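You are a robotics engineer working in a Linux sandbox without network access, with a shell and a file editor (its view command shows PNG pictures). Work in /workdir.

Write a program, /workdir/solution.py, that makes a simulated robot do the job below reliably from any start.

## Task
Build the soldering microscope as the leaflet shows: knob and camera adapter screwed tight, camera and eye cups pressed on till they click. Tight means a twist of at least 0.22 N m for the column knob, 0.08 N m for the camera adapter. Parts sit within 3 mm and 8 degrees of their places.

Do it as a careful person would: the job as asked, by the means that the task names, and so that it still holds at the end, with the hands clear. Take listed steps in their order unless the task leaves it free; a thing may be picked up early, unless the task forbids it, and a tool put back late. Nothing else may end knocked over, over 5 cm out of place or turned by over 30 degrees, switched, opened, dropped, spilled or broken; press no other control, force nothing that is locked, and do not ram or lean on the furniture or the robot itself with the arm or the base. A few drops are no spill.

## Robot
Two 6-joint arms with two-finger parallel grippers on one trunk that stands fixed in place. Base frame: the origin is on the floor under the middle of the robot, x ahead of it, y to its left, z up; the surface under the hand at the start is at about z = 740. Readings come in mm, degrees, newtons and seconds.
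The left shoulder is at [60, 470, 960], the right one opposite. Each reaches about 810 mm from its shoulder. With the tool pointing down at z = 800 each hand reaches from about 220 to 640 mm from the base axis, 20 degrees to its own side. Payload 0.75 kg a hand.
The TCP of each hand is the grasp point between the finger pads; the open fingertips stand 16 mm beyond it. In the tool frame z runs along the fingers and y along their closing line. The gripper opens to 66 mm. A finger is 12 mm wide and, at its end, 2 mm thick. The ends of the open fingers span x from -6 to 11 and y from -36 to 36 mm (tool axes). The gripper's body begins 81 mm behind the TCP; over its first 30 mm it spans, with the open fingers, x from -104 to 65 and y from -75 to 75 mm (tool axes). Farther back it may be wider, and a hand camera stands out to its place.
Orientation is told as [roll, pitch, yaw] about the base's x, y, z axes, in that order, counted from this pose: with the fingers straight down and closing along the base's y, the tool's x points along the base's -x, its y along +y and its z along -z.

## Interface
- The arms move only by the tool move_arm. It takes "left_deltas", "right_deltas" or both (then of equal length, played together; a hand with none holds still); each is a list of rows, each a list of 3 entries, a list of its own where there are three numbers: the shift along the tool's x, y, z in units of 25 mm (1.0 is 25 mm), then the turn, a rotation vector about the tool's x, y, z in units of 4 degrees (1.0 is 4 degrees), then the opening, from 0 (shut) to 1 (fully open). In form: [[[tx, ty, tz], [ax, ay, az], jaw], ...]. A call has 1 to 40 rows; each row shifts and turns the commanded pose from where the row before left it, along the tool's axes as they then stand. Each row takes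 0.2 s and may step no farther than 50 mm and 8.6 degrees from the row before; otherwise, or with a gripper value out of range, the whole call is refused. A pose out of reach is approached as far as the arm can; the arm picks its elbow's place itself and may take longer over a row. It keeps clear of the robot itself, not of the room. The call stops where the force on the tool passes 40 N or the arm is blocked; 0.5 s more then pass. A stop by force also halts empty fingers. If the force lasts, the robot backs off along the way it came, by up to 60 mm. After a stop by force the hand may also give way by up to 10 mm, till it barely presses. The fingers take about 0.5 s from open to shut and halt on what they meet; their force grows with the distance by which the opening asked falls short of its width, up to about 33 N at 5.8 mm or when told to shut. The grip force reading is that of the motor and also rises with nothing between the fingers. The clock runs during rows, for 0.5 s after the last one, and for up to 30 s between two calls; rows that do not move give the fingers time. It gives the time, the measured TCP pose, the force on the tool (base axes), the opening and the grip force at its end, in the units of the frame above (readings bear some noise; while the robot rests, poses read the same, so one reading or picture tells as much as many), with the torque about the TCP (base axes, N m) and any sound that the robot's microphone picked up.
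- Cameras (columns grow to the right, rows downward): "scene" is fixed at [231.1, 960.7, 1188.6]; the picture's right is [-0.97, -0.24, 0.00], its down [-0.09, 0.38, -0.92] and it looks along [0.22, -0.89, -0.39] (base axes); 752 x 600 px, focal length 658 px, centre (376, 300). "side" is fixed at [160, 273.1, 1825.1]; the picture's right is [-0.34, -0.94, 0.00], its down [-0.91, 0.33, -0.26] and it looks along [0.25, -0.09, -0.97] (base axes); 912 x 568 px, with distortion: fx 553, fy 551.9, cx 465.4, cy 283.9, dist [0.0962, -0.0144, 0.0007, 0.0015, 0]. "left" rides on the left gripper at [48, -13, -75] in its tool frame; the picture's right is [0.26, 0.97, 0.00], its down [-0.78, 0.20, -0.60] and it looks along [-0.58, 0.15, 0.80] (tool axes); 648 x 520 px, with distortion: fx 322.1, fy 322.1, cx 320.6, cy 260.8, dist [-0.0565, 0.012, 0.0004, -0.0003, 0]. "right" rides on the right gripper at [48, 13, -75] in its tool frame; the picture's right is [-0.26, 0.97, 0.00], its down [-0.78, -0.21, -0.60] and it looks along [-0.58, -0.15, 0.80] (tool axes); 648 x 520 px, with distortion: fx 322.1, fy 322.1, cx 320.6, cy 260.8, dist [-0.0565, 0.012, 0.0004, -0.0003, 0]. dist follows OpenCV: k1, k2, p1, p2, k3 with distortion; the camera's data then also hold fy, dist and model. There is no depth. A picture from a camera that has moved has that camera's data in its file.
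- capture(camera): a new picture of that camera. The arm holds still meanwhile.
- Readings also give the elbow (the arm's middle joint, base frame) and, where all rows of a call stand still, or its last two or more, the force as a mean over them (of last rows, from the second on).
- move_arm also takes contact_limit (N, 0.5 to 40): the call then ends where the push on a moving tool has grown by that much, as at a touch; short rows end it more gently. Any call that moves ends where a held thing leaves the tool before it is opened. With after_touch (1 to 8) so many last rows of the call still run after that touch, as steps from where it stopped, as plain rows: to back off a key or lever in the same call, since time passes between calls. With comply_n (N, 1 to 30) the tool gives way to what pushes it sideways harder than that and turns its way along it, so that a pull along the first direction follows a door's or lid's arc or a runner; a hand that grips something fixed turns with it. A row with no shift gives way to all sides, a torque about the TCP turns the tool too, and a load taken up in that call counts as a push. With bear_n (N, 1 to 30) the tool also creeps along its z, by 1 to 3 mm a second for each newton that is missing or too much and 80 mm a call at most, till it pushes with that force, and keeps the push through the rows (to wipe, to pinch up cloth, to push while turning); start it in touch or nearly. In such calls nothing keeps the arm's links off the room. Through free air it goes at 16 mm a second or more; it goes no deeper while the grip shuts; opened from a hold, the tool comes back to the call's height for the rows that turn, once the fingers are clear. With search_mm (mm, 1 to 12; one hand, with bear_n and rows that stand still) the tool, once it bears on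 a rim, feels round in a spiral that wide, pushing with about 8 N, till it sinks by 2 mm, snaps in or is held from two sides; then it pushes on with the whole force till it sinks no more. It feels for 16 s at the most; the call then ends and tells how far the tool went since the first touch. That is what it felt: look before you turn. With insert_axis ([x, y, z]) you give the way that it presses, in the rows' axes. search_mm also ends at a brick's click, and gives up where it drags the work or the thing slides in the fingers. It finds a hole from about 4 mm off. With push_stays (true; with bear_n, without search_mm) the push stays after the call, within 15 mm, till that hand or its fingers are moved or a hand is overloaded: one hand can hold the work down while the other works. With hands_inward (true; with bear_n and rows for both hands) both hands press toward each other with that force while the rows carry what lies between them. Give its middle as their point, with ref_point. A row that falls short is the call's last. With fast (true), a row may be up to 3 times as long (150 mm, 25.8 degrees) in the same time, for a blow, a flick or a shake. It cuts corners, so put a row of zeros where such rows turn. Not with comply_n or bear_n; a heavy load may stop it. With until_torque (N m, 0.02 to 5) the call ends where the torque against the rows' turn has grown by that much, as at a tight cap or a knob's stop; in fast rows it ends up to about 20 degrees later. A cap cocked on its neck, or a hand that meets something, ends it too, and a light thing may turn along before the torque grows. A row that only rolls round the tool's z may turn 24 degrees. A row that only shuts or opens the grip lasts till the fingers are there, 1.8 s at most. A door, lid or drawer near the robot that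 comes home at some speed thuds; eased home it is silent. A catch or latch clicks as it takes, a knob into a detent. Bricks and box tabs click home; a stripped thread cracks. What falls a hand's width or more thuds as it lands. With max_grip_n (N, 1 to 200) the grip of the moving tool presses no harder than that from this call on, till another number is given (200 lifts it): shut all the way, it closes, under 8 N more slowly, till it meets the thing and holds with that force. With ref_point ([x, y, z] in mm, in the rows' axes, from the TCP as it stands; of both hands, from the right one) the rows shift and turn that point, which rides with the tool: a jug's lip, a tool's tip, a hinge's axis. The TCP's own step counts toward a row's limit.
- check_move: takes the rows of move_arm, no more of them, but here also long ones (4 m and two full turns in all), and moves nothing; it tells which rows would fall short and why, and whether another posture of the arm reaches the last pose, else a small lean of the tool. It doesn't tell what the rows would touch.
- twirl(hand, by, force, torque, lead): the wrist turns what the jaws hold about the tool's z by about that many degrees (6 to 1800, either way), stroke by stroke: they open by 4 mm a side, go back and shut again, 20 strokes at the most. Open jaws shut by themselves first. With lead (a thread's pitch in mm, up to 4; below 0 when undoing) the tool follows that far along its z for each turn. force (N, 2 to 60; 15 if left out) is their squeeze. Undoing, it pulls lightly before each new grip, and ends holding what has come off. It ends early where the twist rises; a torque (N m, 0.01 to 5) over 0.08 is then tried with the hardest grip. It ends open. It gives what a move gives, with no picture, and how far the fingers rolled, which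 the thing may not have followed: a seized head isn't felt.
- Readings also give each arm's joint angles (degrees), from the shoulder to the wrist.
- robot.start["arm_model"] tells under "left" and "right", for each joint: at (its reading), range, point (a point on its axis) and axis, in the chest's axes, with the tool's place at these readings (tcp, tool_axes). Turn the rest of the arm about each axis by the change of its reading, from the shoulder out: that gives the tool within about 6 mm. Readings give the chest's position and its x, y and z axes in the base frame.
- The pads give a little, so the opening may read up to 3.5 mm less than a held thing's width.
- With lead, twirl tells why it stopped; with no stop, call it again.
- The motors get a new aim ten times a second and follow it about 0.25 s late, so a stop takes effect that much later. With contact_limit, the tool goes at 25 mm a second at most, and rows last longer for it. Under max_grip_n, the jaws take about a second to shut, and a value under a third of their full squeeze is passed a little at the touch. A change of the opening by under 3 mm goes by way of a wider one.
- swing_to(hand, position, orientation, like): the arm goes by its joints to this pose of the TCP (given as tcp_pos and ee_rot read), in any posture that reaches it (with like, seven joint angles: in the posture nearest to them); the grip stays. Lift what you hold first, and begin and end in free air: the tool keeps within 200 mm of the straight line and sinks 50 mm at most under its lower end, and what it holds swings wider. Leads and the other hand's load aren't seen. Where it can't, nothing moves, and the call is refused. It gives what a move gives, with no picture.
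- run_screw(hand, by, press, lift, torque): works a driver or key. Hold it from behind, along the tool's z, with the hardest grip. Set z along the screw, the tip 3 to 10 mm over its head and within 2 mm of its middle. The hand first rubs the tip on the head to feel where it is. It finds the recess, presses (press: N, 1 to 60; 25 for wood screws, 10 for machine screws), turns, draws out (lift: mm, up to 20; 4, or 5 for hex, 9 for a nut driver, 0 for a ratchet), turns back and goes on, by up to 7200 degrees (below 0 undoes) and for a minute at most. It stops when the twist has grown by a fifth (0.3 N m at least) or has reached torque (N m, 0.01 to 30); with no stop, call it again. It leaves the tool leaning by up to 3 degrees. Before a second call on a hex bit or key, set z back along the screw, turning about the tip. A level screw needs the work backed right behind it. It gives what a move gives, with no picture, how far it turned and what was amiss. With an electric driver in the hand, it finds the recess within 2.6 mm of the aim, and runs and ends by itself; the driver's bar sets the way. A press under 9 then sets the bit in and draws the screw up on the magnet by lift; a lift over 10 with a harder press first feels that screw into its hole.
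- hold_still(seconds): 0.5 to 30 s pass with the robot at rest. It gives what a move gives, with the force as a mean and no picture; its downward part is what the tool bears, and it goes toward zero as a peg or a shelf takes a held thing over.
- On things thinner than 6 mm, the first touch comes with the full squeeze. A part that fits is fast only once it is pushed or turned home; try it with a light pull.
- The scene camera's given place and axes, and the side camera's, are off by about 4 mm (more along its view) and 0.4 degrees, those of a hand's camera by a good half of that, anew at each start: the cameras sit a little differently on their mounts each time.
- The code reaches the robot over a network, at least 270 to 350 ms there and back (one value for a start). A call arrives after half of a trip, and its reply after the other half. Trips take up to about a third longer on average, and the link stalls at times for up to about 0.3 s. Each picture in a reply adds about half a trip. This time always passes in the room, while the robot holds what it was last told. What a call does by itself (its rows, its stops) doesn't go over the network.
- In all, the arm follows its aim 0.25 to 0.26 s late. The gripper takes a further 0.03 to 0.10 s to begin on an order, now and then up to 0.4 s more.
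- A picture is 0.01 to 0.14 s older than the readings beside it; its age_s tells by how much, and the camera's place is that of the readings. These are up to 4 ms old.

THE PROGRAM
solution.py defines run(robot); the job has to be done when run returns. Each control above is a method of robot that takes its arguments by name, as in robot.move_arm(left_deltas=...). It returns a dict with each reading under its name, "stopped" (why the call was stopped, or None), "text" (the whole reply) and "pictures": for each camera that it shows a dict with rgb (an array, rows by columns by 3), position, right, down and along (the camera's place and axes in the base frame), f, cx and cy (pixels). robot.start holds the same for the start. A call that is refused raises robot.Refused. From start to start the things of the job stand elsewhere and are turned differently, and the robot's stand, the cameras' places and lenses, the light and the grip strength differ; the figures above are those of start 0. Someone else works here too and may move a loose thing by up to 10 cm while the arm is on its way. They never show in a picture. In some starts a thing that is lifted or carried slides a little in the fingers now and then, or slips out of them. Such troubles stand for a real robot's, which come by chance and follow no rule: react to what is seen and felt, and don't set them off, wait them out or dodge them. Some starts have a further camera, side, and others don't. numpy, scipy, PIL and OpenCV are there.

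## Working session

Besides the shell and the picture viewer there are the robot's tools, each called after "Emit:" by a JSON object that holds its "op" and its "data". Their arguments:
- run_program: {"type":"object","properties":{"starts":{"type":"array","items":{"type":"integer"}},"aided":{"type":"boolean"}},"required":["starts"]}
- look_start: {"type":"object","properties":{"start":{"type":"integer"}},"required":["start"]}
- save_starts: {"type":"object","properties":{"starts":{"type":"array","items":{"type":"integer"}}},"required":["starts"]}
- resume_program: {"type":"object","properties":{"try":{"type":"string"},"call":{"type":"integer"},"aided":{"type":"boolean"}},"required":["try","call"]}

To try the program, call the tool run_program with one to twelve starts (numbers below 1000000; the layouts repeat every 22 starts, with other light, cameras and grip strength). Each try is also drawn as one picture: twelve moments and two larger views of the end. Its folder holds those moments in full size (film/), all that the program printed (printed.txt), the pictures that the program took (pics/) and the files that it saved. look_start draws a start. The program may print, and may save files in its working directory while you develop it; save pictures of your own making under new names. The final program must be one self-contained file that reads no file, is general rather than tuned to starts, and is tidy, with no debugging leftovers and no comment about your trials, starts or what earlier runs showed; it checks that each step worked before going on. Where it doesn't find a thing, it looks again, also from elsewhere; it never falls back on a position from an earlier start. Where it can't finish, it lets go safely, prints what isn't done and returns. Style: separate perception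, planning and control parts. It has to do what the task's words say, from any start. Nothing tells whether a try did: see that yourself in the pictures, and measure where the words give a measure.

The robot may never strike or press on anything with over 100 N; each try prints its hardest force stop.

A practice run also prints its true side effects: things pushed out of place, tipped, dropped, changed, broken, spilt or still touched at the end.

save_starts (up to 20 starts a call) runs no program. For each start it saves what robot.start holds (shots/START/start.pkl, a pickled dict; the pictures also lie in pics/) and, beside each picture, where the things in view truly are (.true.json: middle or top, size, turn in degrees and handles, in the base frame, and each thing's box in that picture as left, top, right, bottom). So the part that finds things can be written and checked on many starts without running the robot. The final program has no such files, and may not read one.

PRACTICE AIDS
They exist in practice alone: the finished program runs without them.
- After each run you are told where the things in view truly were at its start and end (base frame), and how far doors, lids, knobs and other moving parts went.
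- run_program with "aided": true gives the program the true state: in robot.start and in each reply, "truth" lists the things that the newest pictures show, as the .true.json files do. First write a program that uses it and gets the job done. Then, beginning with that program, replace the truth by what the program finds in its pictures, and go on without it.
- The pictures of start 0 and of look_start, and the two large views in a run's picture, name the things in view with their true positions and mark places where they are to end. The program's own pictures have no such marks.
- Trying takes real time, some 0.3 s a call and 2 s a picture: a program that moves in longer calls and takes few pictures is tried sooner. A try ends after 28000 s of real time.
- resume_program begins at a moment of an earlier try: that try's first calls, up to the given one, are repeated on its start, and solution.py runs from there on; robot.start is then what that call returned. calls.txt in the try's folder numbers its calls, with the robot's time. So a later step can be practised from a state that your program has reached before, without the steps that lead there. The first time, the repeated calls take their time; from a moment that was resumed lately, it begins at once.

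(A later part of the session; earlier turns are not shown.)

```bash
cd /workdir && cat src/c_vision.py
```

```text
# ======================================================================================
# Perception: pictures, edges and pose fitting
# ======================================================================================


def sample(image, uv):
    """Bilinear values of an image at pixel places of any shape."""
    flat = np.asarray(uv, np.float32).reshape(-1, 2)
    padded = np.concatenate([flat, np.zeros((-len(flat) % 256, 2), np.float32)]).reshape(-1, 256, 2)
    values = cv2.remap(image, padded, None, cv2.INTER_LINEAR, borderMode=cv2.BORDER_REPLICATE)
    return values.reshape(-1, *image.shape[2:])[:len(flat)].reshape(uv.shape[:-1] + image.shape[2:]).astype(np.float32)


class View:
    """A picture with its lens, its camera's pose and the convex bodies that block its sight."""

    def __init__(self, picture):
        self.image = np.ascontiguousarray(picture["rgb"], np.uint8)
        self.focal = np.array([picture["f"], picture.get("fy") or picture["f"]], float)
        self.centre = np.array([picture["cx"], picture["cy"]], float)
        self.dist = np.array(picture["dist"] if picture.get("dist") is not None else np.zeros(5), float)
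        u, _, vt = np.linalg.svd(np.array([picture["right"], picture["down"], picture["along"]], float).T)
        self.pose = pose(picture["position"], u @ vt)
        self.size = np.array(self.image.shape[1::-1])
        self.cov = spread(4.0, 0.4)
        self.blockers = []
        self.gain = np.ones(3)

    @property
    def eye(self):
        return self.pose[:3, 3]

    def nudge(self, twist):
        self.pose = nudged(self.pose, twist)

    def project(self, points):
        p = (np.asarray(points, float) - self.eye) @ self.pose[:3, :3]
        flat = np.clip(p[..., :2] / np.maximum(p[..., 2:], 1.0), -2, 2)
        x, y = flat[..., 0], flat[..., 1]
        k1, k2, p1, p2 = self.dist[:4]
        r2 = x * x + y * y
        grow = 1 + k1 * np.minimum(r2, 2.5) + k2 * np.minimum(r2, 2.5) ** 2
        uv = np.stack([x * grow + 2 * p1 * x * y + p2 * (r2 + 2 * x * x),
                       y * grow + p1 * (r2 + 2 * y * y) + 2 * p2 * x * y], -1) * self.focal + self.centre
        return np.where(p[..., 2:] > 10, uv, -1e4)

    def rays(self, uv):
        lens = np.array([[self.focal[0], 0, self.centre[0]], [0, self.focal[1], self.centre[1]], [0, 0, 1]])
        flat = cv2.undistortPoints(np.asarray(uv, float).reshape(-1, 1, 2), lens, self.dist).reshape(-1, 2)
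        return unit(np.c_[flat, np.ones(len(flat))]) @ self.pose[:3, :3].T

    def on_level(self, uv, z):
        rays = self.rays(uv)
        return self.eye + rays * ((z - self.eye[2]) / np.minimum(rays[:, 2:], -1e-3))

    def inside(self, uv, margin=4):
        return ((uv > margin) & (uv < self.size - 1 - margin)).all(-1)

    def pixel_size(self, point):
        """Millimetres that a pixel spans at a point."""
        return max(float((point - self.eye) @ self.pose[:3, 2]), 20.0) / self.focal[0]

    def blocked_depth(self, rays):
        """Depth at which each ray enters one of the blocking bodies, given as planes in the camera's frame."""
        depth, rays = np.full(len(rays), np.inf), (rays @ self.pose[:3, :3]).T.astype(np.float32)
        for planes in self.blockers:
            slope = planes[:, :3].astype(np.float32) @ rays + np.float32(1e-9)
            t = -planes[:, 3:].astype(np.float32) / slope
            enter, leave = (t * (slope < 0)).max(0), np.where(slope > 0, t, np.float32(1e9)).min(0)
            depth = np.where((enter < leave) & (enter > 0), np.minimum(depth, enter), depth)
        return depth

    def shade(self, scene, rays):
        """Expected depth, piece, normal and colour along rays; mirrors and the unknown are NaN."""
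        depth, piece, normal = scene.cast(self.eye, rays)
        on_top = np.einsum("ni,ni->n", normal, scene.frames[piece, :3, 2]) > 0.9
        colour = np.where(on_top[:, None], scene.tops[piece], scene.sides[piece])
        colour = colour * (0.64 + 0.36 * np.clip(normal[:, 2:], -0.5, 1)) * self.gain
        colour[piece < 0] = np.nan
        return depth, piece, normal, colour


class Edges:
    """Points on the visible edges of a solid in a view, with the contrast expected across them."""

    def __init__(self, view, solid, others, step=4.0, limit=260):
        sizes = np.linalg.norm(solid.frames[:, :3, 3] - view.eye, axis=1) / view.focal[0]
        piece, place, tangent = solid.outline(view.eye, np.maximum(step * sizes, 1.0))
        points = solid.points_at(piece, place)
        uv = view.project(points)
        keep = np.nonzero(view.inside(uv))[0]
        piece, place, points, uv = piece[keep], place[keep], points[keep], uv[keep]
        contour = ~solid.is_box[piece] & (tangent[keep, 2] == 1)
        tangent = np.einsum("nij,nj->ni", solid.frames[piece, :3, :3], tangent[keep])
        sight = points - view.eye
        depth = np.linalg.norm(sight, axis=1)
        across = np.cross(unit(sight), tangent)
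        clear = np.linalg.norm(across, axis=1) > 0.2
        across = unit(across)
        pixel = (depth / view.focal[0])[:, None]
        behind = pose(0.8 * unit(solid.frames[:, :3, 3].mean(0) - view.eye))
        scene = Solid.union([solid, Solid.union(others).placed(behind)])
        rays = unit(np.concatenate([sight + across * pixel * k for k in (-0.1, 0.1, -1.6, 1.6)]))
        hit, which, normal, colour = (a.reshape(4, len(points), *a.shape[1:]) for a in view.shade(scene, rays))
        own = (which[:2] >= 0) & (which[:2] < len(solid)) & (hit[:2] < depth + 4 * np.sqrt(pixel[:, 0]))
        jump = np.abs(np.minimum(hit[0], 1e5) - np.minimum(hit[1], 1e5)) > 1.5
        crease = np.einsum("ni,ni->n", normal[0], normal[1]) < 0.8
        painted = np.nan_to_num(np.abs(colour[0] - colour[1]).sum(1)) > 30
        painted |= np.isnan(colour[0, :, 0]) != np.isnan(colour[1, :, 0])
        in_sight = (hit[:2] > depth - 1.2) | (contour & (which[:2] == piece))
        clear &= own.any(0) & in_sight.all(0) & (jump | crease | painted)
        clear &= hit[2:].min(0) > depth - 25
        for k in (-3.0, 3.0):
            clear &= view.blocked_depth(unit(sight + across * pixel * k)) > depth + 1.0
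        contrast = colour[3] - colour[2]
        clear &= ~(np.linalg.norm(contrast, axis=1) < 7)
        keep = np.nonzero(clear)[0]
        keep = keep[np.unique(np.round(uv[keep] / 1.5), axis=0, return_index=True)[1]]
        keep = np.sort(keep)[np.linspace(0, len(keep) - 1, min(limit, len(keep))).astype(int)]
        self.piece, self.place = piece[keep], place[keep]
        self.set_points(view, points[keep], tangent[keep], across[keep], np.nan_to_num(contrast[keep]))

    def set_points(self, view, points, tangent, across, contrast):
        self.points, self.uv, self.contrast = points, view.project(points), contrast
        self.sure = np.linalg.norm(contrast, axis=1) > 55
        self.normal = unit(view.project(points + 0.2 * tangent) - self.uv)[:, ::-1] * [1, -1]
        self.normal *= np.sign((self.normal * (view.project(points + 0.2 * across) - self.uv)).sum(1))[:, None]

    def __len__(self):
        return len(self.points)

    def response(self, gradient):
        """How well gradients (points, places, colour) answer to the expected contrast."""
        length = np.linalg.norm(gradient, axis=2)
        along = np.einsum("npc,nc->np", gradient, unit(self.contrast))
        return np.where(self.sure[:, None], np.maximum(1.5 * along - 0.5 * length, 0), 0.8 * length)

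    def match(self, view, reach):
        """Offset (pixels) along each normal of the best edge in reach, its weight, and its brighter side."""
        steps = np.arange(-math.ceil(reach) - 2, math.ceil(reach) + 2.1, 0.5)
        line = self.uv[:, None] + self.normal[:, None] * steps[:, None]
        run = (self.normal[:, ::-1] * [1, -1])[:, None]
        profile = sum(sample(view.image, line + k * run) for k in (-1, 0, 1)) / 3
        gradient = profile[:, 3:] - profile[:, :-3]
        steps = (steps[3:] + steps[:-3]) / 2
        response = self.response(gradient)
        middle = response[:, 1:-1]
        peak = (middle >= response[:, :-2]) & (middle > response[:, 2:])
        strength = middle / (middle + 14.0)
        score = peak * strength ** 2 * np.exp(-0.5 * (steps[1:-1] / reach) ** 2)
        rows, best = np.arange(len(self)), score.argmax(1)
        before, top, after = (response[rows, best + k] for k in range(3))
        offset = steps[best + 1] + 0.25 * (before - after) / np.minimum(before - 2 * top + after, -1e-6)
        weight = np.where((score[rows, best] > 0) & (top > 5), strength[rows, best], 0.0)
        return offset, weight, np.sign(gradient[rows, best + 1].sum(1))

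    def best_shift(self, view, reach, rolls=(0.0,)):
        """Score, shift of the picture (pixels) and roll about the edges' middle that match best."""
        step = max(1.0, reach / 14)
        image = cv2.GaussianBlur(view.image, (0, 0), 0.6 * step)
        axis = np.arange(-reach, reach + 0.1, step)
        shifts = np.stack(np.meshgrid(axis, axis), -1).reshape(-1, 2)
        middle, best = self.uv.mean(0), (-1.0, shifts[0], 0.0)
        for roll in rolls:
            turn = rot_z(roll)[:2, :2]
            places = ((self.uv - middle) @ turn.T + middle)[:, None] + shifts
            across = (self.normal @ turn.T * step)[:, None]
            response = self.response(sample(image, places + across) - sample(image, places - across))
            score = (response / (response + 35.0) * view.inside(places, 1)).mean(0)
            score *= 1 - 0.12 * (shifts ** 2).sum(1) / reach ** 2
            best = max(best, (score.max(), shifts[score.argmax()], roll), key=lambda entry: entry[0])
        return best

    def gradient(self, view):
        """Change of each point's place across its edge (pixels) with its place in space."""
        moved = view.project(self.points[:, None] + 0.05 * np.eye(3))
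        return np.einsum("nkc,nc->nk", moved - self.uv[:, None], self.normal) / 0.05


def twist_rows(gradient, points, origin):
    """Change of the edges' places with a twist about origin."""
    return np.c_[gradient, np.radians(np.cross(points - origin, gradient))]


class JoinedEdges(Edges):
    """An even choice of points from several sets of edges."""

    def __init__(self, sets, limit=220):
        total = sum(len(edges) for edges in sets)
        keep = np.linspace(0, total - 1, min(limit, total)).astype(int)
        for name in ("points", "uv", "normal", "contrast", "sure"):
            setattr(self, name, np.concatenate([getattr(edges, name) for edges in sets])[keep])


class FingerEdges(Edges):
    """The straight contours of the hand's own fingers, for a view whose pose is in the tool frame."""

    def __init__(self, view, opening):
        lines = ((TIP_FRONT, TIP_BACK, np.linspace(0.2, 0.8, 8)), (TIP_BACK, BACK_EDGE, np.linspace(0.04, 1, 30)),
                 (TIP_FRONT, FRONT_EDGE, np.linspace(0.05, 0.9, 24)))
        points = both_fingers(np.concatenate([a + np.outer(run, b - a) for a, b, run in lines]), opening)
        tangent = both_fingers(np.concatenate([np.tile(unit(b - a), (len(run), 1)) for a, b, run in lines]), 0)
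        inside = both_fingers(np.tile([4.0, 2.0, 5.0], (len(points) // 2, 1)), opening)
        self.set_points(view, points, tangent, unit(points - inside), np.full(points.shape, 100.0))


def robust_step(rows, offsets, weights, scales, information, pull):
    """Least squares that discounts far offsets, with a prior given as information and its pull."""
    step = np.zeros(len(pull))
    for share in (1.0, 0.7, 0.5):
        weighted = rows * (weights / (1 + ((offsets - rows @ step) / (share * scales)) ** 2) ** 2)[:, None]
        total = information + rows.T @ weighted
        step = np.linalg.solve(total, pull + weighted.T @ offsets)
    return step, total


def fit_mount(hand, sights):
    """Pose of a hand's camera in the tool frame, from (view, opening) pairs that show its fingers."""
    mount, information = nominal_mount(hand), np.linalg.inv(spread(2.5, 0.25))
    for reach in (0, 12, 8, 5, 3, 2, 2):
        blocks = []
        for view, opening in sights:
            kept, view.pose = view.pose, mount
            edges = FingerEdges(view, opening)
            if reach:
                offset, weight, _ = edges.match(view, reach)
            else:
                offset, weight = edges.normal @ edges.best_shift(view, 26)[1], 0.01
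            rows = -twist_rows(edges.gradient(view), edges.points, view.eye)
            blocks.append((rows, offset, weight * view.inside(edges.uv)))
            view.pose = kept
        pull = information @ twist_between(mount, nominal_mount(hand))
        rows, offsets, weights = (np.concatenate(column) for column in zip(*blocks))
        mount = nudged(mount, robust_step(rows, offsets, weights, reach or 60, information, pull)[0])
    return mount


class Fit:
    """Adjusts cameras and uncertain things till the things' edges lie on those of the pictures.

    A carried thing rides with the first view's camera, and a seated thing with what bears it.
    """

    def __init__(self, views, things, world, carried=None):
        self.views, self.things, self.world, self.carried = views, things, world, carried
        self.movers = [m for m in list(views) + list(things) if m.cov is not None]
        count = 6 * len(self.movers)
        self.prior, self.moved = np.eye(count + len(views)) / 0.2 ** 2, np.zeros(count + len(views))
        for mover in self.movers:
            self.prior[self.slot(mover), self.slot(mover)] = np.linalg.inv(mover.cov)
        self.cov = np.linalg.inv(self.prior)
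        self.tallies = []

    def slot(self, mover):
        index = 6 * self.movers.index(mover)
        return slice(index, index + 6)

    def cov_of(self, mover):
        return self.cov[self.slot(mover), self.slot(mover)]

    def sightings(self):
        """For each thing in each view: its edges and their change with the unknowns."""
        found = []
        for thing in self.things:
            solid, others = thing.solid, self.world.solids(without=[thing])
            for view in self.views:
                if view.inside(view.project(apply(thing.pose, thing.kind.skin[::5]))).any():
                    edges = Edges(view, solid, others)
                    if len(edges) > 8:
                        gradient, rows = edges.gradient(view), np.zeros((len(edges), len(self.moved)))
                        if view.cov is not None:
                            rows[:, self.slot(view)] = -twist_rows(gradient, edges.points, view.eye)
                        if thing is self.carried:
                            rows[:, self.slot(self.views[0])] += twist_rows(gradient, edges.points, self.views[0].eye)
                        for mover in thing.stack:
                            if mover in self.movers:
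                                rows[:, self.slot(mover)] = twist_rows(gradient, edges.points, mover.middle)
                        found.append((view, thing, edges, rows))
        return found

    def doubt(self, rows):
        """How far (pixels) edges may lie from where they are expected."""
        return 3.5 * math.sqrt(np.einsum("ni,ij,nj->n", rows, self.cov, rows).mean())

    def solve(self, blocks):
        rows, offsets, weights, scales = (np.concatenate([np.broadcast_to(b[k], b[0].shape[:1 + (k == 0)]) for b in blocks])
                                          for k in range(4))
        step, information = robust_step(rows, offsets, weights, scales, self.prior, -self.prior @ self.moved)
        self.cov = np.linalg.inv(information)
        self.moved[:6 * len(self.movers)] += step[:6 * len(self.movers)]
        for mover in reversed(self.movers):
            before = mover.pose
            mover.nudge(step[self.slot(mover)])
            if self.carried is not None and mover is self.views[0]:
                self.carried.pose = mover.pose @ inverse(before) @ self.carried.pose
        return step

    def shift_roughly(self, groups):
        """Moves each group of sightings of one view as a whole to where it matches best."""
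        blocks = []
        for group in groups:
            view, rows = group[0][0], np.concatenate([entry[3] for entry in group])
            reach = min(self.doubt(rows), 60.0)
            if reach > 4:
                rolls = np.arange(-6, 6.1, 2) if reach > 25 and group[0][1].cov is None else (0.0,)
                chosen = JoinedEdges([entry[2] for entry in group])
                _, shift, roll = chosen.best_shift(view, reach, rolls)
                edges = JoinedEdges([entry[2] for entry in group], len(rows))
                motion = (edges.uv - chosen.uv.mean(0)) @ (rot_z(roll)[:2, :2].T - np.eye(2)) + shift
                blocks.append((rows, (edges.normal * motion).sum(1), 4 / len(rows) / max(1.5, reach / 12) ** 2, 1e3))
        if blocks:
            self.solve(blocks)
        return bool(blocks)

    def run(self, rough=True):
        found = self.sightings()
        if rough:
            groups = [[s for s in found if s[0] is view and s[1].cov is None] for view in self.views]
            if self.shift_roughly([group for group in groups if group]):
                found = self.sightings()
            if self.shift_roughly([[s] for s in found if s[1].cov is not None]):
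                found = self.sightings()
        reaches = {(view, thing): min(self.doubt(rows) + 1, 12.0) for view, thing, _, rows in found}
        for round_ in range(7):
            if not found:
                break
            blocks = []
            for view, thing, edges, rows in found:
                reach = max(reaches.get((view, thing), 2.0) * 0.65 ** round_, 2.0)
                offset, weight, brighter = edges.match(view, reach)
                rows[:, 6 * len(self.movers) + self.views.index(view)] = -brighter
                noise = math.hypot(0.5, 0.12 / view.pixel_size(thing.middle))
                blocks.append((rows, offset, weight * min(1.0, 70 / len(edges)) / noise ** 2, reach))
            step = self.solve(blocks)
            change = max(np.abs(block[0] @ step).mean() for block in blocks)
            if round_ == 6 or (round_ > 0 and change < 0.35 and max(block[3] for block in blocks) < 3):
                self.judge(found, blocks, step)
                break
            found = self.sightings()
        return self

    def judge(self, found, blocks, step):
        for (view, thing, _, _), (rows, offset, weight, _) in zip(found, blocks):
            close = np.abs(offset - rows @ step) < max(1.0, 0.45 / view.pixel_size(thing.middle))
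            self.tallies.append((view, thing, (close & (weight > 0)).sum(), len(offset)))

    def tally(self, things, views=None):
        """How many edge points of some things were found in some views, and how many were expected."""
        counts = [entry[2:] for entry in self.tallies if entry[1] in things and entry[0] in (views or self.views)]
        return np.sum(counts + [(0, 0)], 0)

    def support(self, thing, views=None):
        """The share of a thing's edge points that were found."""
        found, expected = self.tally([thing], views)
        return found / max(expected, 1)

    def misses(self, thing, views=None, share=0.35):
        """Whether a thing should show well in the views, but does not."""
        found, expected = self.tally([thing], views)
        return expected > 25 and found < share * expected


def best_place(thing, places, cov, views, world):
    """Fits a thing from each of some poses and leaves it at the best; returns the support that it has there."""
    kept, trials = [(view, view.pose) for view in views], []
    for place in places:
        thing.pose, thing.cov = place, cov
        found, expected = Fit(views, [thing], world).run().tally([thing])
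        trials.append((found / (expected + 10), thing.pose))
        for view, where in kept:
            view.pose = where
    support, thing.pose = max(trials, key=lambda trial: trial[0])
    return support


class Hold:
    """A thing between the fingers: its pose in the tool frame as last seen, and as it came to rest there."""

    FIRM, SLIPPED = spread((0.9, 0.4, 0.9), (0.8, 1.5, 0.8)), spread((4, 0.6, 4), (2.5, 5, 2.5))

    def __init__(self, thing, place, contact):
        self.thing, self.place, self.rest, self.contact = thing, place, place, contact

    def ready(self, tool):
        """Readies the thing for a fit in which it has not slipped."""
        self.thing.pose = tool @ self.rest
        self.thing.cov = moved_cov(self.FIRM, tool @ pose(self.contact), self.thing.middle)

    def has_slipped(self, fit, mount):
        """Whether a slide, or a turn about the closing line, explains the views of a fit clearly better."""
        thing, views = self.thing, fit.views
        kept = [(mover, mover.pose, mover.cov) for mover in (thing, *views)]
        found, expected = fit.tally([thing])
        least_support = best = found / (expected + 4) + 0.1
        tool = views[0].pose @ inverse(mount)
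        grip = tool @ pose(self.contact)
        for pivot in (0, 9, -9, 18, -18, 28, -28, 40, -40):
            if best > (0.88 if pivot == 0 else 0.72):
                break
            for view, where, _ in kept[1:]:
                view.pose, view.cov = where, fit.cov_of(view)
            thing.pose = turned_about(tool @ self.place, grip[:3, 3], rot_vec(pivot * grip[:3, 1]))
            thing.cov = moved_cov(self.SLIPPED, grip, thing.middle)
            found, expected = Fit(views, [thing], fit.world, thing).run().tally([thing])
            if found / (expected + 4) > max(best, 0.55):
                best, self.rest = found / (expected + 4), mount @ inverse(views[0].pose) @ thing.pose
        for mover, where, cov in kept:
            mover.pose, mover.cov = where, cov
        if best > least_support:
            note("SLIP", f"{least_support - 0.1:.2f} {best:.2f}", twist_between(self.place @ pose(thing.kind.middle), self.rest @ pose(thing.kind.middle)))
        return best > least_support

    def take_in(self, fit, mount):
        if fit.support(self.thing) > 0.4:
            self.place = mount @ inverse(fit.views[0].pose) @ self.thing.pose


class Calibration:
    """Running estimate of how an arm's true tool pose differs from the one that its motors read.

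    The unknowns: shift and tilt of the arm's foot, an offset for each joint, the sag of four joints under
    the arm's weight, an offset of the tool, and a rest that holds only near the latest picture.
    """

    DEVIATIONS = np.r_[12, 12, 5, 0.15, 0.15, 1.2, 1.2, 1.2, 2.5, 2.5, 2.5, 1, 1, 0.7, 0.7, [0.3] * 3, [0.15] * 3,
                       [0.5] * 3, [0.12] * 3]
    SHIFT, TILT, OFFSET, SAG, TOOL, REST = (slice(a, b) for a, b in ((0, 3), (3, 5), (5, 11), (11, 15), (15, 21), (21, 27)))

    def __init__(self, hand):
        self.hand, self.mount, self.is_mounted = hand, nominal_mount(hand), False
        self.value, self.cov = np.zeros(len(self.DEVIATIONS)), np.diag(self.DEVIATIONS ** 2)
        self.latest = pose()

    def loads(self, q):
        """Gravity's torque on the joints that sag, each as a share of its greatest."""
        T, points, axes = chain(self.hand, q)
        hand, elbow = T[..., :3, :] @ (-10, 0, -115, 1), points[..., 2, :]
        fore = (elbow + points[..., 3, :]) / 2
        levers = np.stack([(hand + fore + elbow) / 3, (hand + fore) / 2, hand, hand], -2) - points[..., 1:5, :]
        return (axes[..., 1:5, 1] * levers[..., 0] - axes[..., 1:5, 0] * levers[..., 1]) / [480, 270, 85, 85]

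    def nearness(self, T):
        gap = twist_between(self.latest, T)
        return math.exp(-(norm(gap[:3]) / 200) ** 2 - (norm(gap[3:]) / 30) ** 2)

    def foot(self):
        root = shoulder(self.hand)
        return shifted(turned_about(pose(), root, rot_vec(np.r_[self.value[self.TILT], 0])), self.value[self.SHIFT])

    def true_joints(self, q):
        q = q + self.value[self.OFFSET]
        q[..., 1:5] += self.value[self.SAG] * self.loads(q)
        return q

    def tool(self, q):
        """True tool pose at the joint readings q."""
        T = self.foot() @ forward(self.hand, self.true_joints(q)) @ nudged(pose(), self.value[self.TOOL])
        return nudged(T, self.value[self.REST] * self.nearness(T))

    def joints(self, T):
        """Joint readings at which the tool truly has the pose T; None if it is out of reach."""
        T = nudged(T, -self.value[self.REST] * self.nearness(T))
        q = joints_for(self.hand, inverse(self.foot()) @ T @ inverse(nudged(pose(), self.value[self.TOOL])))
        if np.isnan(q).any():
            return None
        q[1:5] -= self.value[self.SAG] * self.loads(q)
        return q - self.value[self.OFFSET]

    def rough_joints(self, poses):
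        """The same for many poses, to a degree or so; NaN where they are out of reach."""
        return joints_for(self.hand, inverse(self.foot()) @ poses) - self.value[self.OFFSET]

    def bodies(self, postures):
        """True tool poses, to a millimetre or so, and points on the arm's links, for many postures."""
        tools, joints, axes = chain(self.hand, self.true_joints(postures))
        return self.foot() @ tools, link_skin(joints + self.value[self.SHIFT], axes)

    def place(self, view, q):
        """Gives a picture taken at q its camera's expected pose, and returns how that depends on the unknowns."""
        share, rest = self.nearness(self.tool(q)), self.REST
        self.latest = self.tool(q)
        self.value[rest] *= share
        self.cov[rest] *= share
        self.cov[:, rest] *= share
        self.cov[rest, rest] += np.diag(self.DEVIATIONS[rest] ** 2) * (1.01 - share ** 2)
        T = self.tool(q)
        view.pose = T @ self.mount
        _, points, axes = chain(self.hand, self.true_joints(q))

        def shifts(directions):
            return np.c_[directions, 0 * directions]

        def turns(directions, through):
            return np.c_[np.radians(np.cross(directions, view.eye - through)), directions]

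        joints, own, base = turns(axes, points), T[:3, :3].T, np.eye(3)
        change = np.r_[shifts(base), turns(base[:2], points[0]), joints, joints[1:5] * self.loads(q)[:, None],
                       shifts(own), turns(own, T[:3, 3]), shifts(base), turns(base, T[:3, 3])].T
        view.cov = change @ self.cov @ change.T
        return change

    def learn(self, change, twist, prior, posterior):
        """Takes in that a fit moved the camera by a twist and narrowed its covariance."""
        gain = self.cov @ change.T @ np.linalg.inv(prior)
        self.value += gain @ twist
        self.cov -= gain @ (prior - posterior) @ gain.T
```

```bash
cd /workdir; cat runs/026_start0/notes.txt | cut -c1-200; ls view start0/pics
```

```text
79 hop (0.6 0.8 3.0) h 8.3 (0.2 0.2 0.0) F (2.8 -2.1 2.0)  
80 hop (1.2 0.1 6.9) h 12.2 (-0.1 -0.4 0.4) F (2.3 -0.8 2.5)  
81 hop (-0.4 0.1 2.7) h 8.0 (-0.2 0.2 0.0) F (2.5 -1.8 2.0)  
83 look T(  1 -1  0)[143/165 bg 49/62 | 71/81 bg 287/338] [([601.0, 41.0, 973.0], -99.0)] (-0.1 0.0 2.6) h 7.9 (-0.2 1.3 0.0) F (2.5 -1.8 2.0)  
84 touch (0.4 -0.5 -0.0) h 5.3 (0.1 -0.3 -0.1) F (1.4 -0.9 4.5)  
85 turn (12.0 -52.0 16.0) (0.3 -1.0 -0.4) h 4.9 (0.2 -0.3 -50.3) F (-6.0 1.6 -0.3)  
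87 look T(  1  1  0)[152/166 bg 58/84 | 99/111 bg 270/337] [([601.0, 40.0, 970.0], -149.0)] (0.1 0.1 0.0 0.0 0.0 -0.1) (0.2 0.7 -0.6) h 4.7 (-0.2 0.1 -50.3) F (-6.0 1.6 -0.3)  
89 turn 110.2 38.1 (-6.0 9.0 7.0) (1.0 -0.2 2.5) h 7.8 (0.0 -0.4 -50.2) F (3.2 -1.3 -0.4)  
90 far (1.5 0.3 2.5) h 7.8 (-0.1 -0.1 10.4) F (-6.7 7.2 -1.1)  
92 turn 170.7 38.5 (5.0 -19.0 12.0) (0.2 1.0 -6.7) h -1.4 (0.7 0.2 -50.5) F (-3.7 0.4 -4.8)  
93 far (-0.1 0.5 6.0) h 11.3 (-0.1 -0.2 9.7) F (-8.2 9.9 -1.7)  
95 turn 231.0 38.2 (17.0 -35.0 9.0) (0.4 1.1 -4.6) h 0.7 (0.2 -0.1 -50.3) F (-8.4 3.0 -3.7)  
97 turn 291.7 38.2 (26.0 -18.0 6.0) (0.5 1.1 -2.5) h 2.8 (0.3 0.1 -50.7) F (-9.1 5.3 1.2)  
98 [([601.0, 40.0, 969.0], -32.0)]
100 turn 352.1 38.4 (17.0 1.0 3.0) (0.8 0.3 -0.3) h 5.0 (-0.1 -0.3 -50.4) F (0.4 0.5 2.5)  
102 turn 412.2 38.4 (2.0 -3.0 7.0) (1.1 -0.7 -1.4) h 3.9 (-0.2 -0.2 -50.2) F (-8.1 3.9 0.5)  
103 far (-1.3 0.5 -4.9) h 0.4 (0.2 0.2 9.7) F (-7.9 8.8 -0.9)  
105 turn 472.3 38.1 (15.0 -18.0 8.0) (0.7 0.2 -1.3) h 4.0 (-0.3 -0.4 -50.1) F (-8.7 3.9 -0.1)  
107 turn 532.7 38.5 (11.0 -18.0 10.0) (0.4 1.1 -1.4) h 3.9 (0.2 0.2 -50.3) F (-15.6 9.9 -0.5)  
108 [([601.0, 40.0, 968.0], 85.0)]
110 turn 592.5 38.1 (10.0 -18.0 9.0) (0.8 -0.5 -1.3) h 4.0 (-0.1 -0.4 -49.8) F (-8.3 3.9 -0.1)  
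112 turn 653.0 37.9 (13.0 -19.0 12.0) (0.6 0.8 -2.2) h 3.1 (0.3 -0.1 -50.5) F (-11.3 6.2 -0.2)  
114 turn 713.5 38.5 (-5.0 -30.0 4.0) (0.7 0.3 -2.9) h 2.4 (0.5 -0.1 -50.5) F (-9.6 3.8 -3.0)  
116 turn 773.6 38.5 (12.0 -8.0 10.0) (1.1 0.1 -1.6) h 3.7 (0.2 -0.3 -50.1) F (-10.0 4.8 -0.7)  
117 [([601.0, 40.0, 967.0], -158.0)]
119 turn 834.1 38.3 (18.0 -18.0 14.0) (0.5 0.5 -1.3) h 4.0 (0.0 0.0 -50.5) F (-12.0 6.9 0.3)  
121 turn 894.5 38.2 (4.0 -25.0 7.0) (0.8 -0.0 -3.6) h 1.7 (0.2 -0.1 -50.4) F (-10.1 5.3 0.5)  
123 turn 954.7 38.4 (5.0 -11.0 12.0) (1.1 -0.1 -2.3) h 3.0 (-0.3 -0.5 -50.1) F (-9.3 3.5 0.6)  
125 turn 1014.3 38.2 (-19.0 3.0 11.0) (0.9 -0.9 -2.9) h 2.4 (-0.3 -0.4 -49.6) F (-5.9 0.4 -0.3)  
126 [([601.0, 40.0, 967.0], -39.0)]
128 turn 1074.7 38.0 (11.0 -27.0 7.0) (0.8 0.3 -3.7) h 1.6 (0.3 -0.0 -50.4) F (-12.8 8.0 -0.1)  
130 turn 1134.6 38.3 (-1.0 2.0 8.0) (0.8 -0.1 -4.2) h 1.1 (0.2 -0.0 -49.9) F (-10.5 4.5 -1.1)  
132 turn 1194.7 38.5 (0.0 -13.0 12.0) (1.2 -0.6 -4.0) h 1.3 (0.1 -0.3 -50.1) F (-8.3 3.0 -0.6)  
133 far (0.0 1.0 -6.9) h -1.6 (0.5 0.2 10.1) F (-8.9 10.4 -1.5)  
135 turn 1255.0 38.0 (-8.0 -21.0 11.0) (0.4 0.7 -9.3) h -4.0 (0.7 0.3 -50.3) F (-8.2 2.1 -5.5)  
136 [([601.0, 40.0, 966.0], 79.0)]
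137 far (0.4 1.0 -2.1) h 3.2 (0.1 -0.1 9.9) F (-7.2 8.0 -0.7)  
139 turn 1315.4 38.4 (-6.0 -15.0 9.0) (1.1 -0.0 -3.5) h 1.8 (0.2 -0.2 -50.4) F (-10.2 4.5 -0.9)  
141 turn 1375.5 38.3 (-8.0 -14.0 4.0) (0.8 0.4 -5.0) h 0.3 (0.1 -0.2 -50.1) F (-10.9 2.4 -0.7)  
143 turn 1418.1 37.8 (-6.0 5.0 -30.0) (0.5 0.4 -4.5) h 0.8 (0.2 -0.1 -32.6) F (3.7 -0.5 3.4) stopped in row 10 (left hand): the torque grew by the amount asked; the commanded pose is now the measured 
144 [([601.0, 40.0, 965.0], -85.0)]
146 (-1.0 4.0 -20.0)
147 tight 8 (2.0 15.0 22.0) (0.3 -0.1 -5.1) h 0.2 (-0.2 -0.2 8.0) F (9.6 -9.1 2.7)  
148 tight 5 (0.0 -2.0 31.0) (0.3 -0.2 -5.1) h 0.2 (-0.2 -0.2 5.3) F (9.8 -9.3 1.2)  
149 [([601.0, 40.0, 965.0], -90.0)]
150 tight 2 (15.0 -10.0 35.0) (0.2 -0.1 -5.1) h 0.2 (-0.1 -0.1 2.2) F (8.5 -7.9 1.8)  
151 tight -1 (9.0 3.0 39.0) (0.3 -0.1 -5.2) h 0.1 (-0.2 -0.2 -0.5) F (9.0 -9.3 1.6)  
152 [([601.0, 40.0, 965.0], -96.0)]
153 tight -4 (5.0 4.0 37.0) (0.4 -0.2 -5.2) h 0.1 (-0.1 -0.0 -3.6) F (8.8 -8.7 1.7)  
154 tight -7 (25.0 -5.0 73.0) (-0.1 0.0 -5.3) h 0.0 (-0.4 0.3 -6.6) F (5.3 -7.0 1.8)  
155 [([601.0, 40.0, 965.0], -99.0)]
156 tight -10 (20.0 -6.0 64.0) (-0.7 0.3 -5.4) h -0.1 (-0.2 0.3 -9.6) F (3.6 -4.3 0.2)  
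157 tight -13 (11.0 6.0 67.0) (-0.4 0.1 -5.3) h -0.0 (-0.2 0.4 -12.4) F (8.9 -9.1 0.5)  
158 [([601.0, 40.0, 965.0], -99.0)]
159 tight -16 (11.0 3.0 59.0) (-0.4 0.1 -5.3) h -0.0 (-0.3 0.3 -15.7) F (8.1 -7.5 0.9)  
160 tight -19 (3.0 16.0 33.0) (-0.2 0.3 -5.5) h -0.2 (-0.3 0.2 -18.6) F (3.1 -3.5 2.5)  
161 [([601.0, 40.0, 965.0], -99.0)]
162 tight -22 (12.0 -4.0 40.0) (-0.2 0.5 -5.4) h -0.1 (-0.2 0.4 -21.8) F (-10.6 6.3 0.0)  
163 tight -25 (12.0 -14.0 55.0) (-0.2 0.6 -5.6) h -0.3 (-0.3 0.4 -24.7) F (-8.6 5.2 -0.2)  
164 [([601.0, 40.0, 965.0], -99.0)]
165 tight -28 (24.0 19.0 63.0) (-0.3 0.7 -5.4) h -0.1 (-0.3 0.7 -27.6) F (-7.1 3.9 2.5)  
166 tight -31 (11.0 -5.0 68.0) (-0.4 0.7 -5.4) h -0.1 (-0.5 0.5 -30.6) F (-9.0 3.0 -0.6)  
167 [([601.0, 40.0, 965.0], -99.0)]
168 tight -34 (8.0 -15.0 71.0) (-0.5 0.9 -5.5) h -0.2 (-0.3 0.6 -33.5) F (-9.3 2.9 -0.3)  
169 tight -37 (18.0 -9.0 65.0) (-0.6 1.3 -5.4) h -0.1 (-0.4 0.3 -36.8) F (-10.0 5.0 0.2)  
170 [([601.0, 40.0, 965.0], -99.0)]
171 tight -40 (8.0 8.0 52.0) (-0.4 1.1 -5.4) h -0.1 (-0.3 0.5 -39.7) F (-10.4 6.0 2.4)  
172 tight -43 (8.0 0.0 23.0) (-0.1 1.3 -5.4) h -0.1 (-0.0 0.6 -42.8) F (-11.7 7.1 -0.8)  
173 [([601.0, 40.0, 965.0], -99.0)]
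174 tight -46 (20.0 -7.0 52.0) (0.1 1.0 -5.2) h 0.1 (-0.3 0.4 -45.7) F (-12.2 7.7 0.2)  
175 tight -49 (5.0 3.0 64.0) (0.1 1.3 -5.3) h 0.0 (-0.3 0.4 -48.5) F (-11.3 4.8 -1.1)  
176 [([601.0, 40.0, 965.0], -99.0)]
178 look T(  1  1  0)[138/166 bg 45/70 | 92/112 bg 293/337] [([601.0, 40.0, 965.0], -99.0)] (0.1 0.5 0.0 0.0 0.0 -0.1) (0.3 0.3 -5.6) h -0.3 (-0.3 0.4 -48.5) F (-11.3 4.8 -1.1)  
start0/pics:
000_left.json
000_left.png
000_right.json
000_right.png
000_scene.json
000_scene.png
000_side.json
000_side.png

view:
a.png
b.png
```

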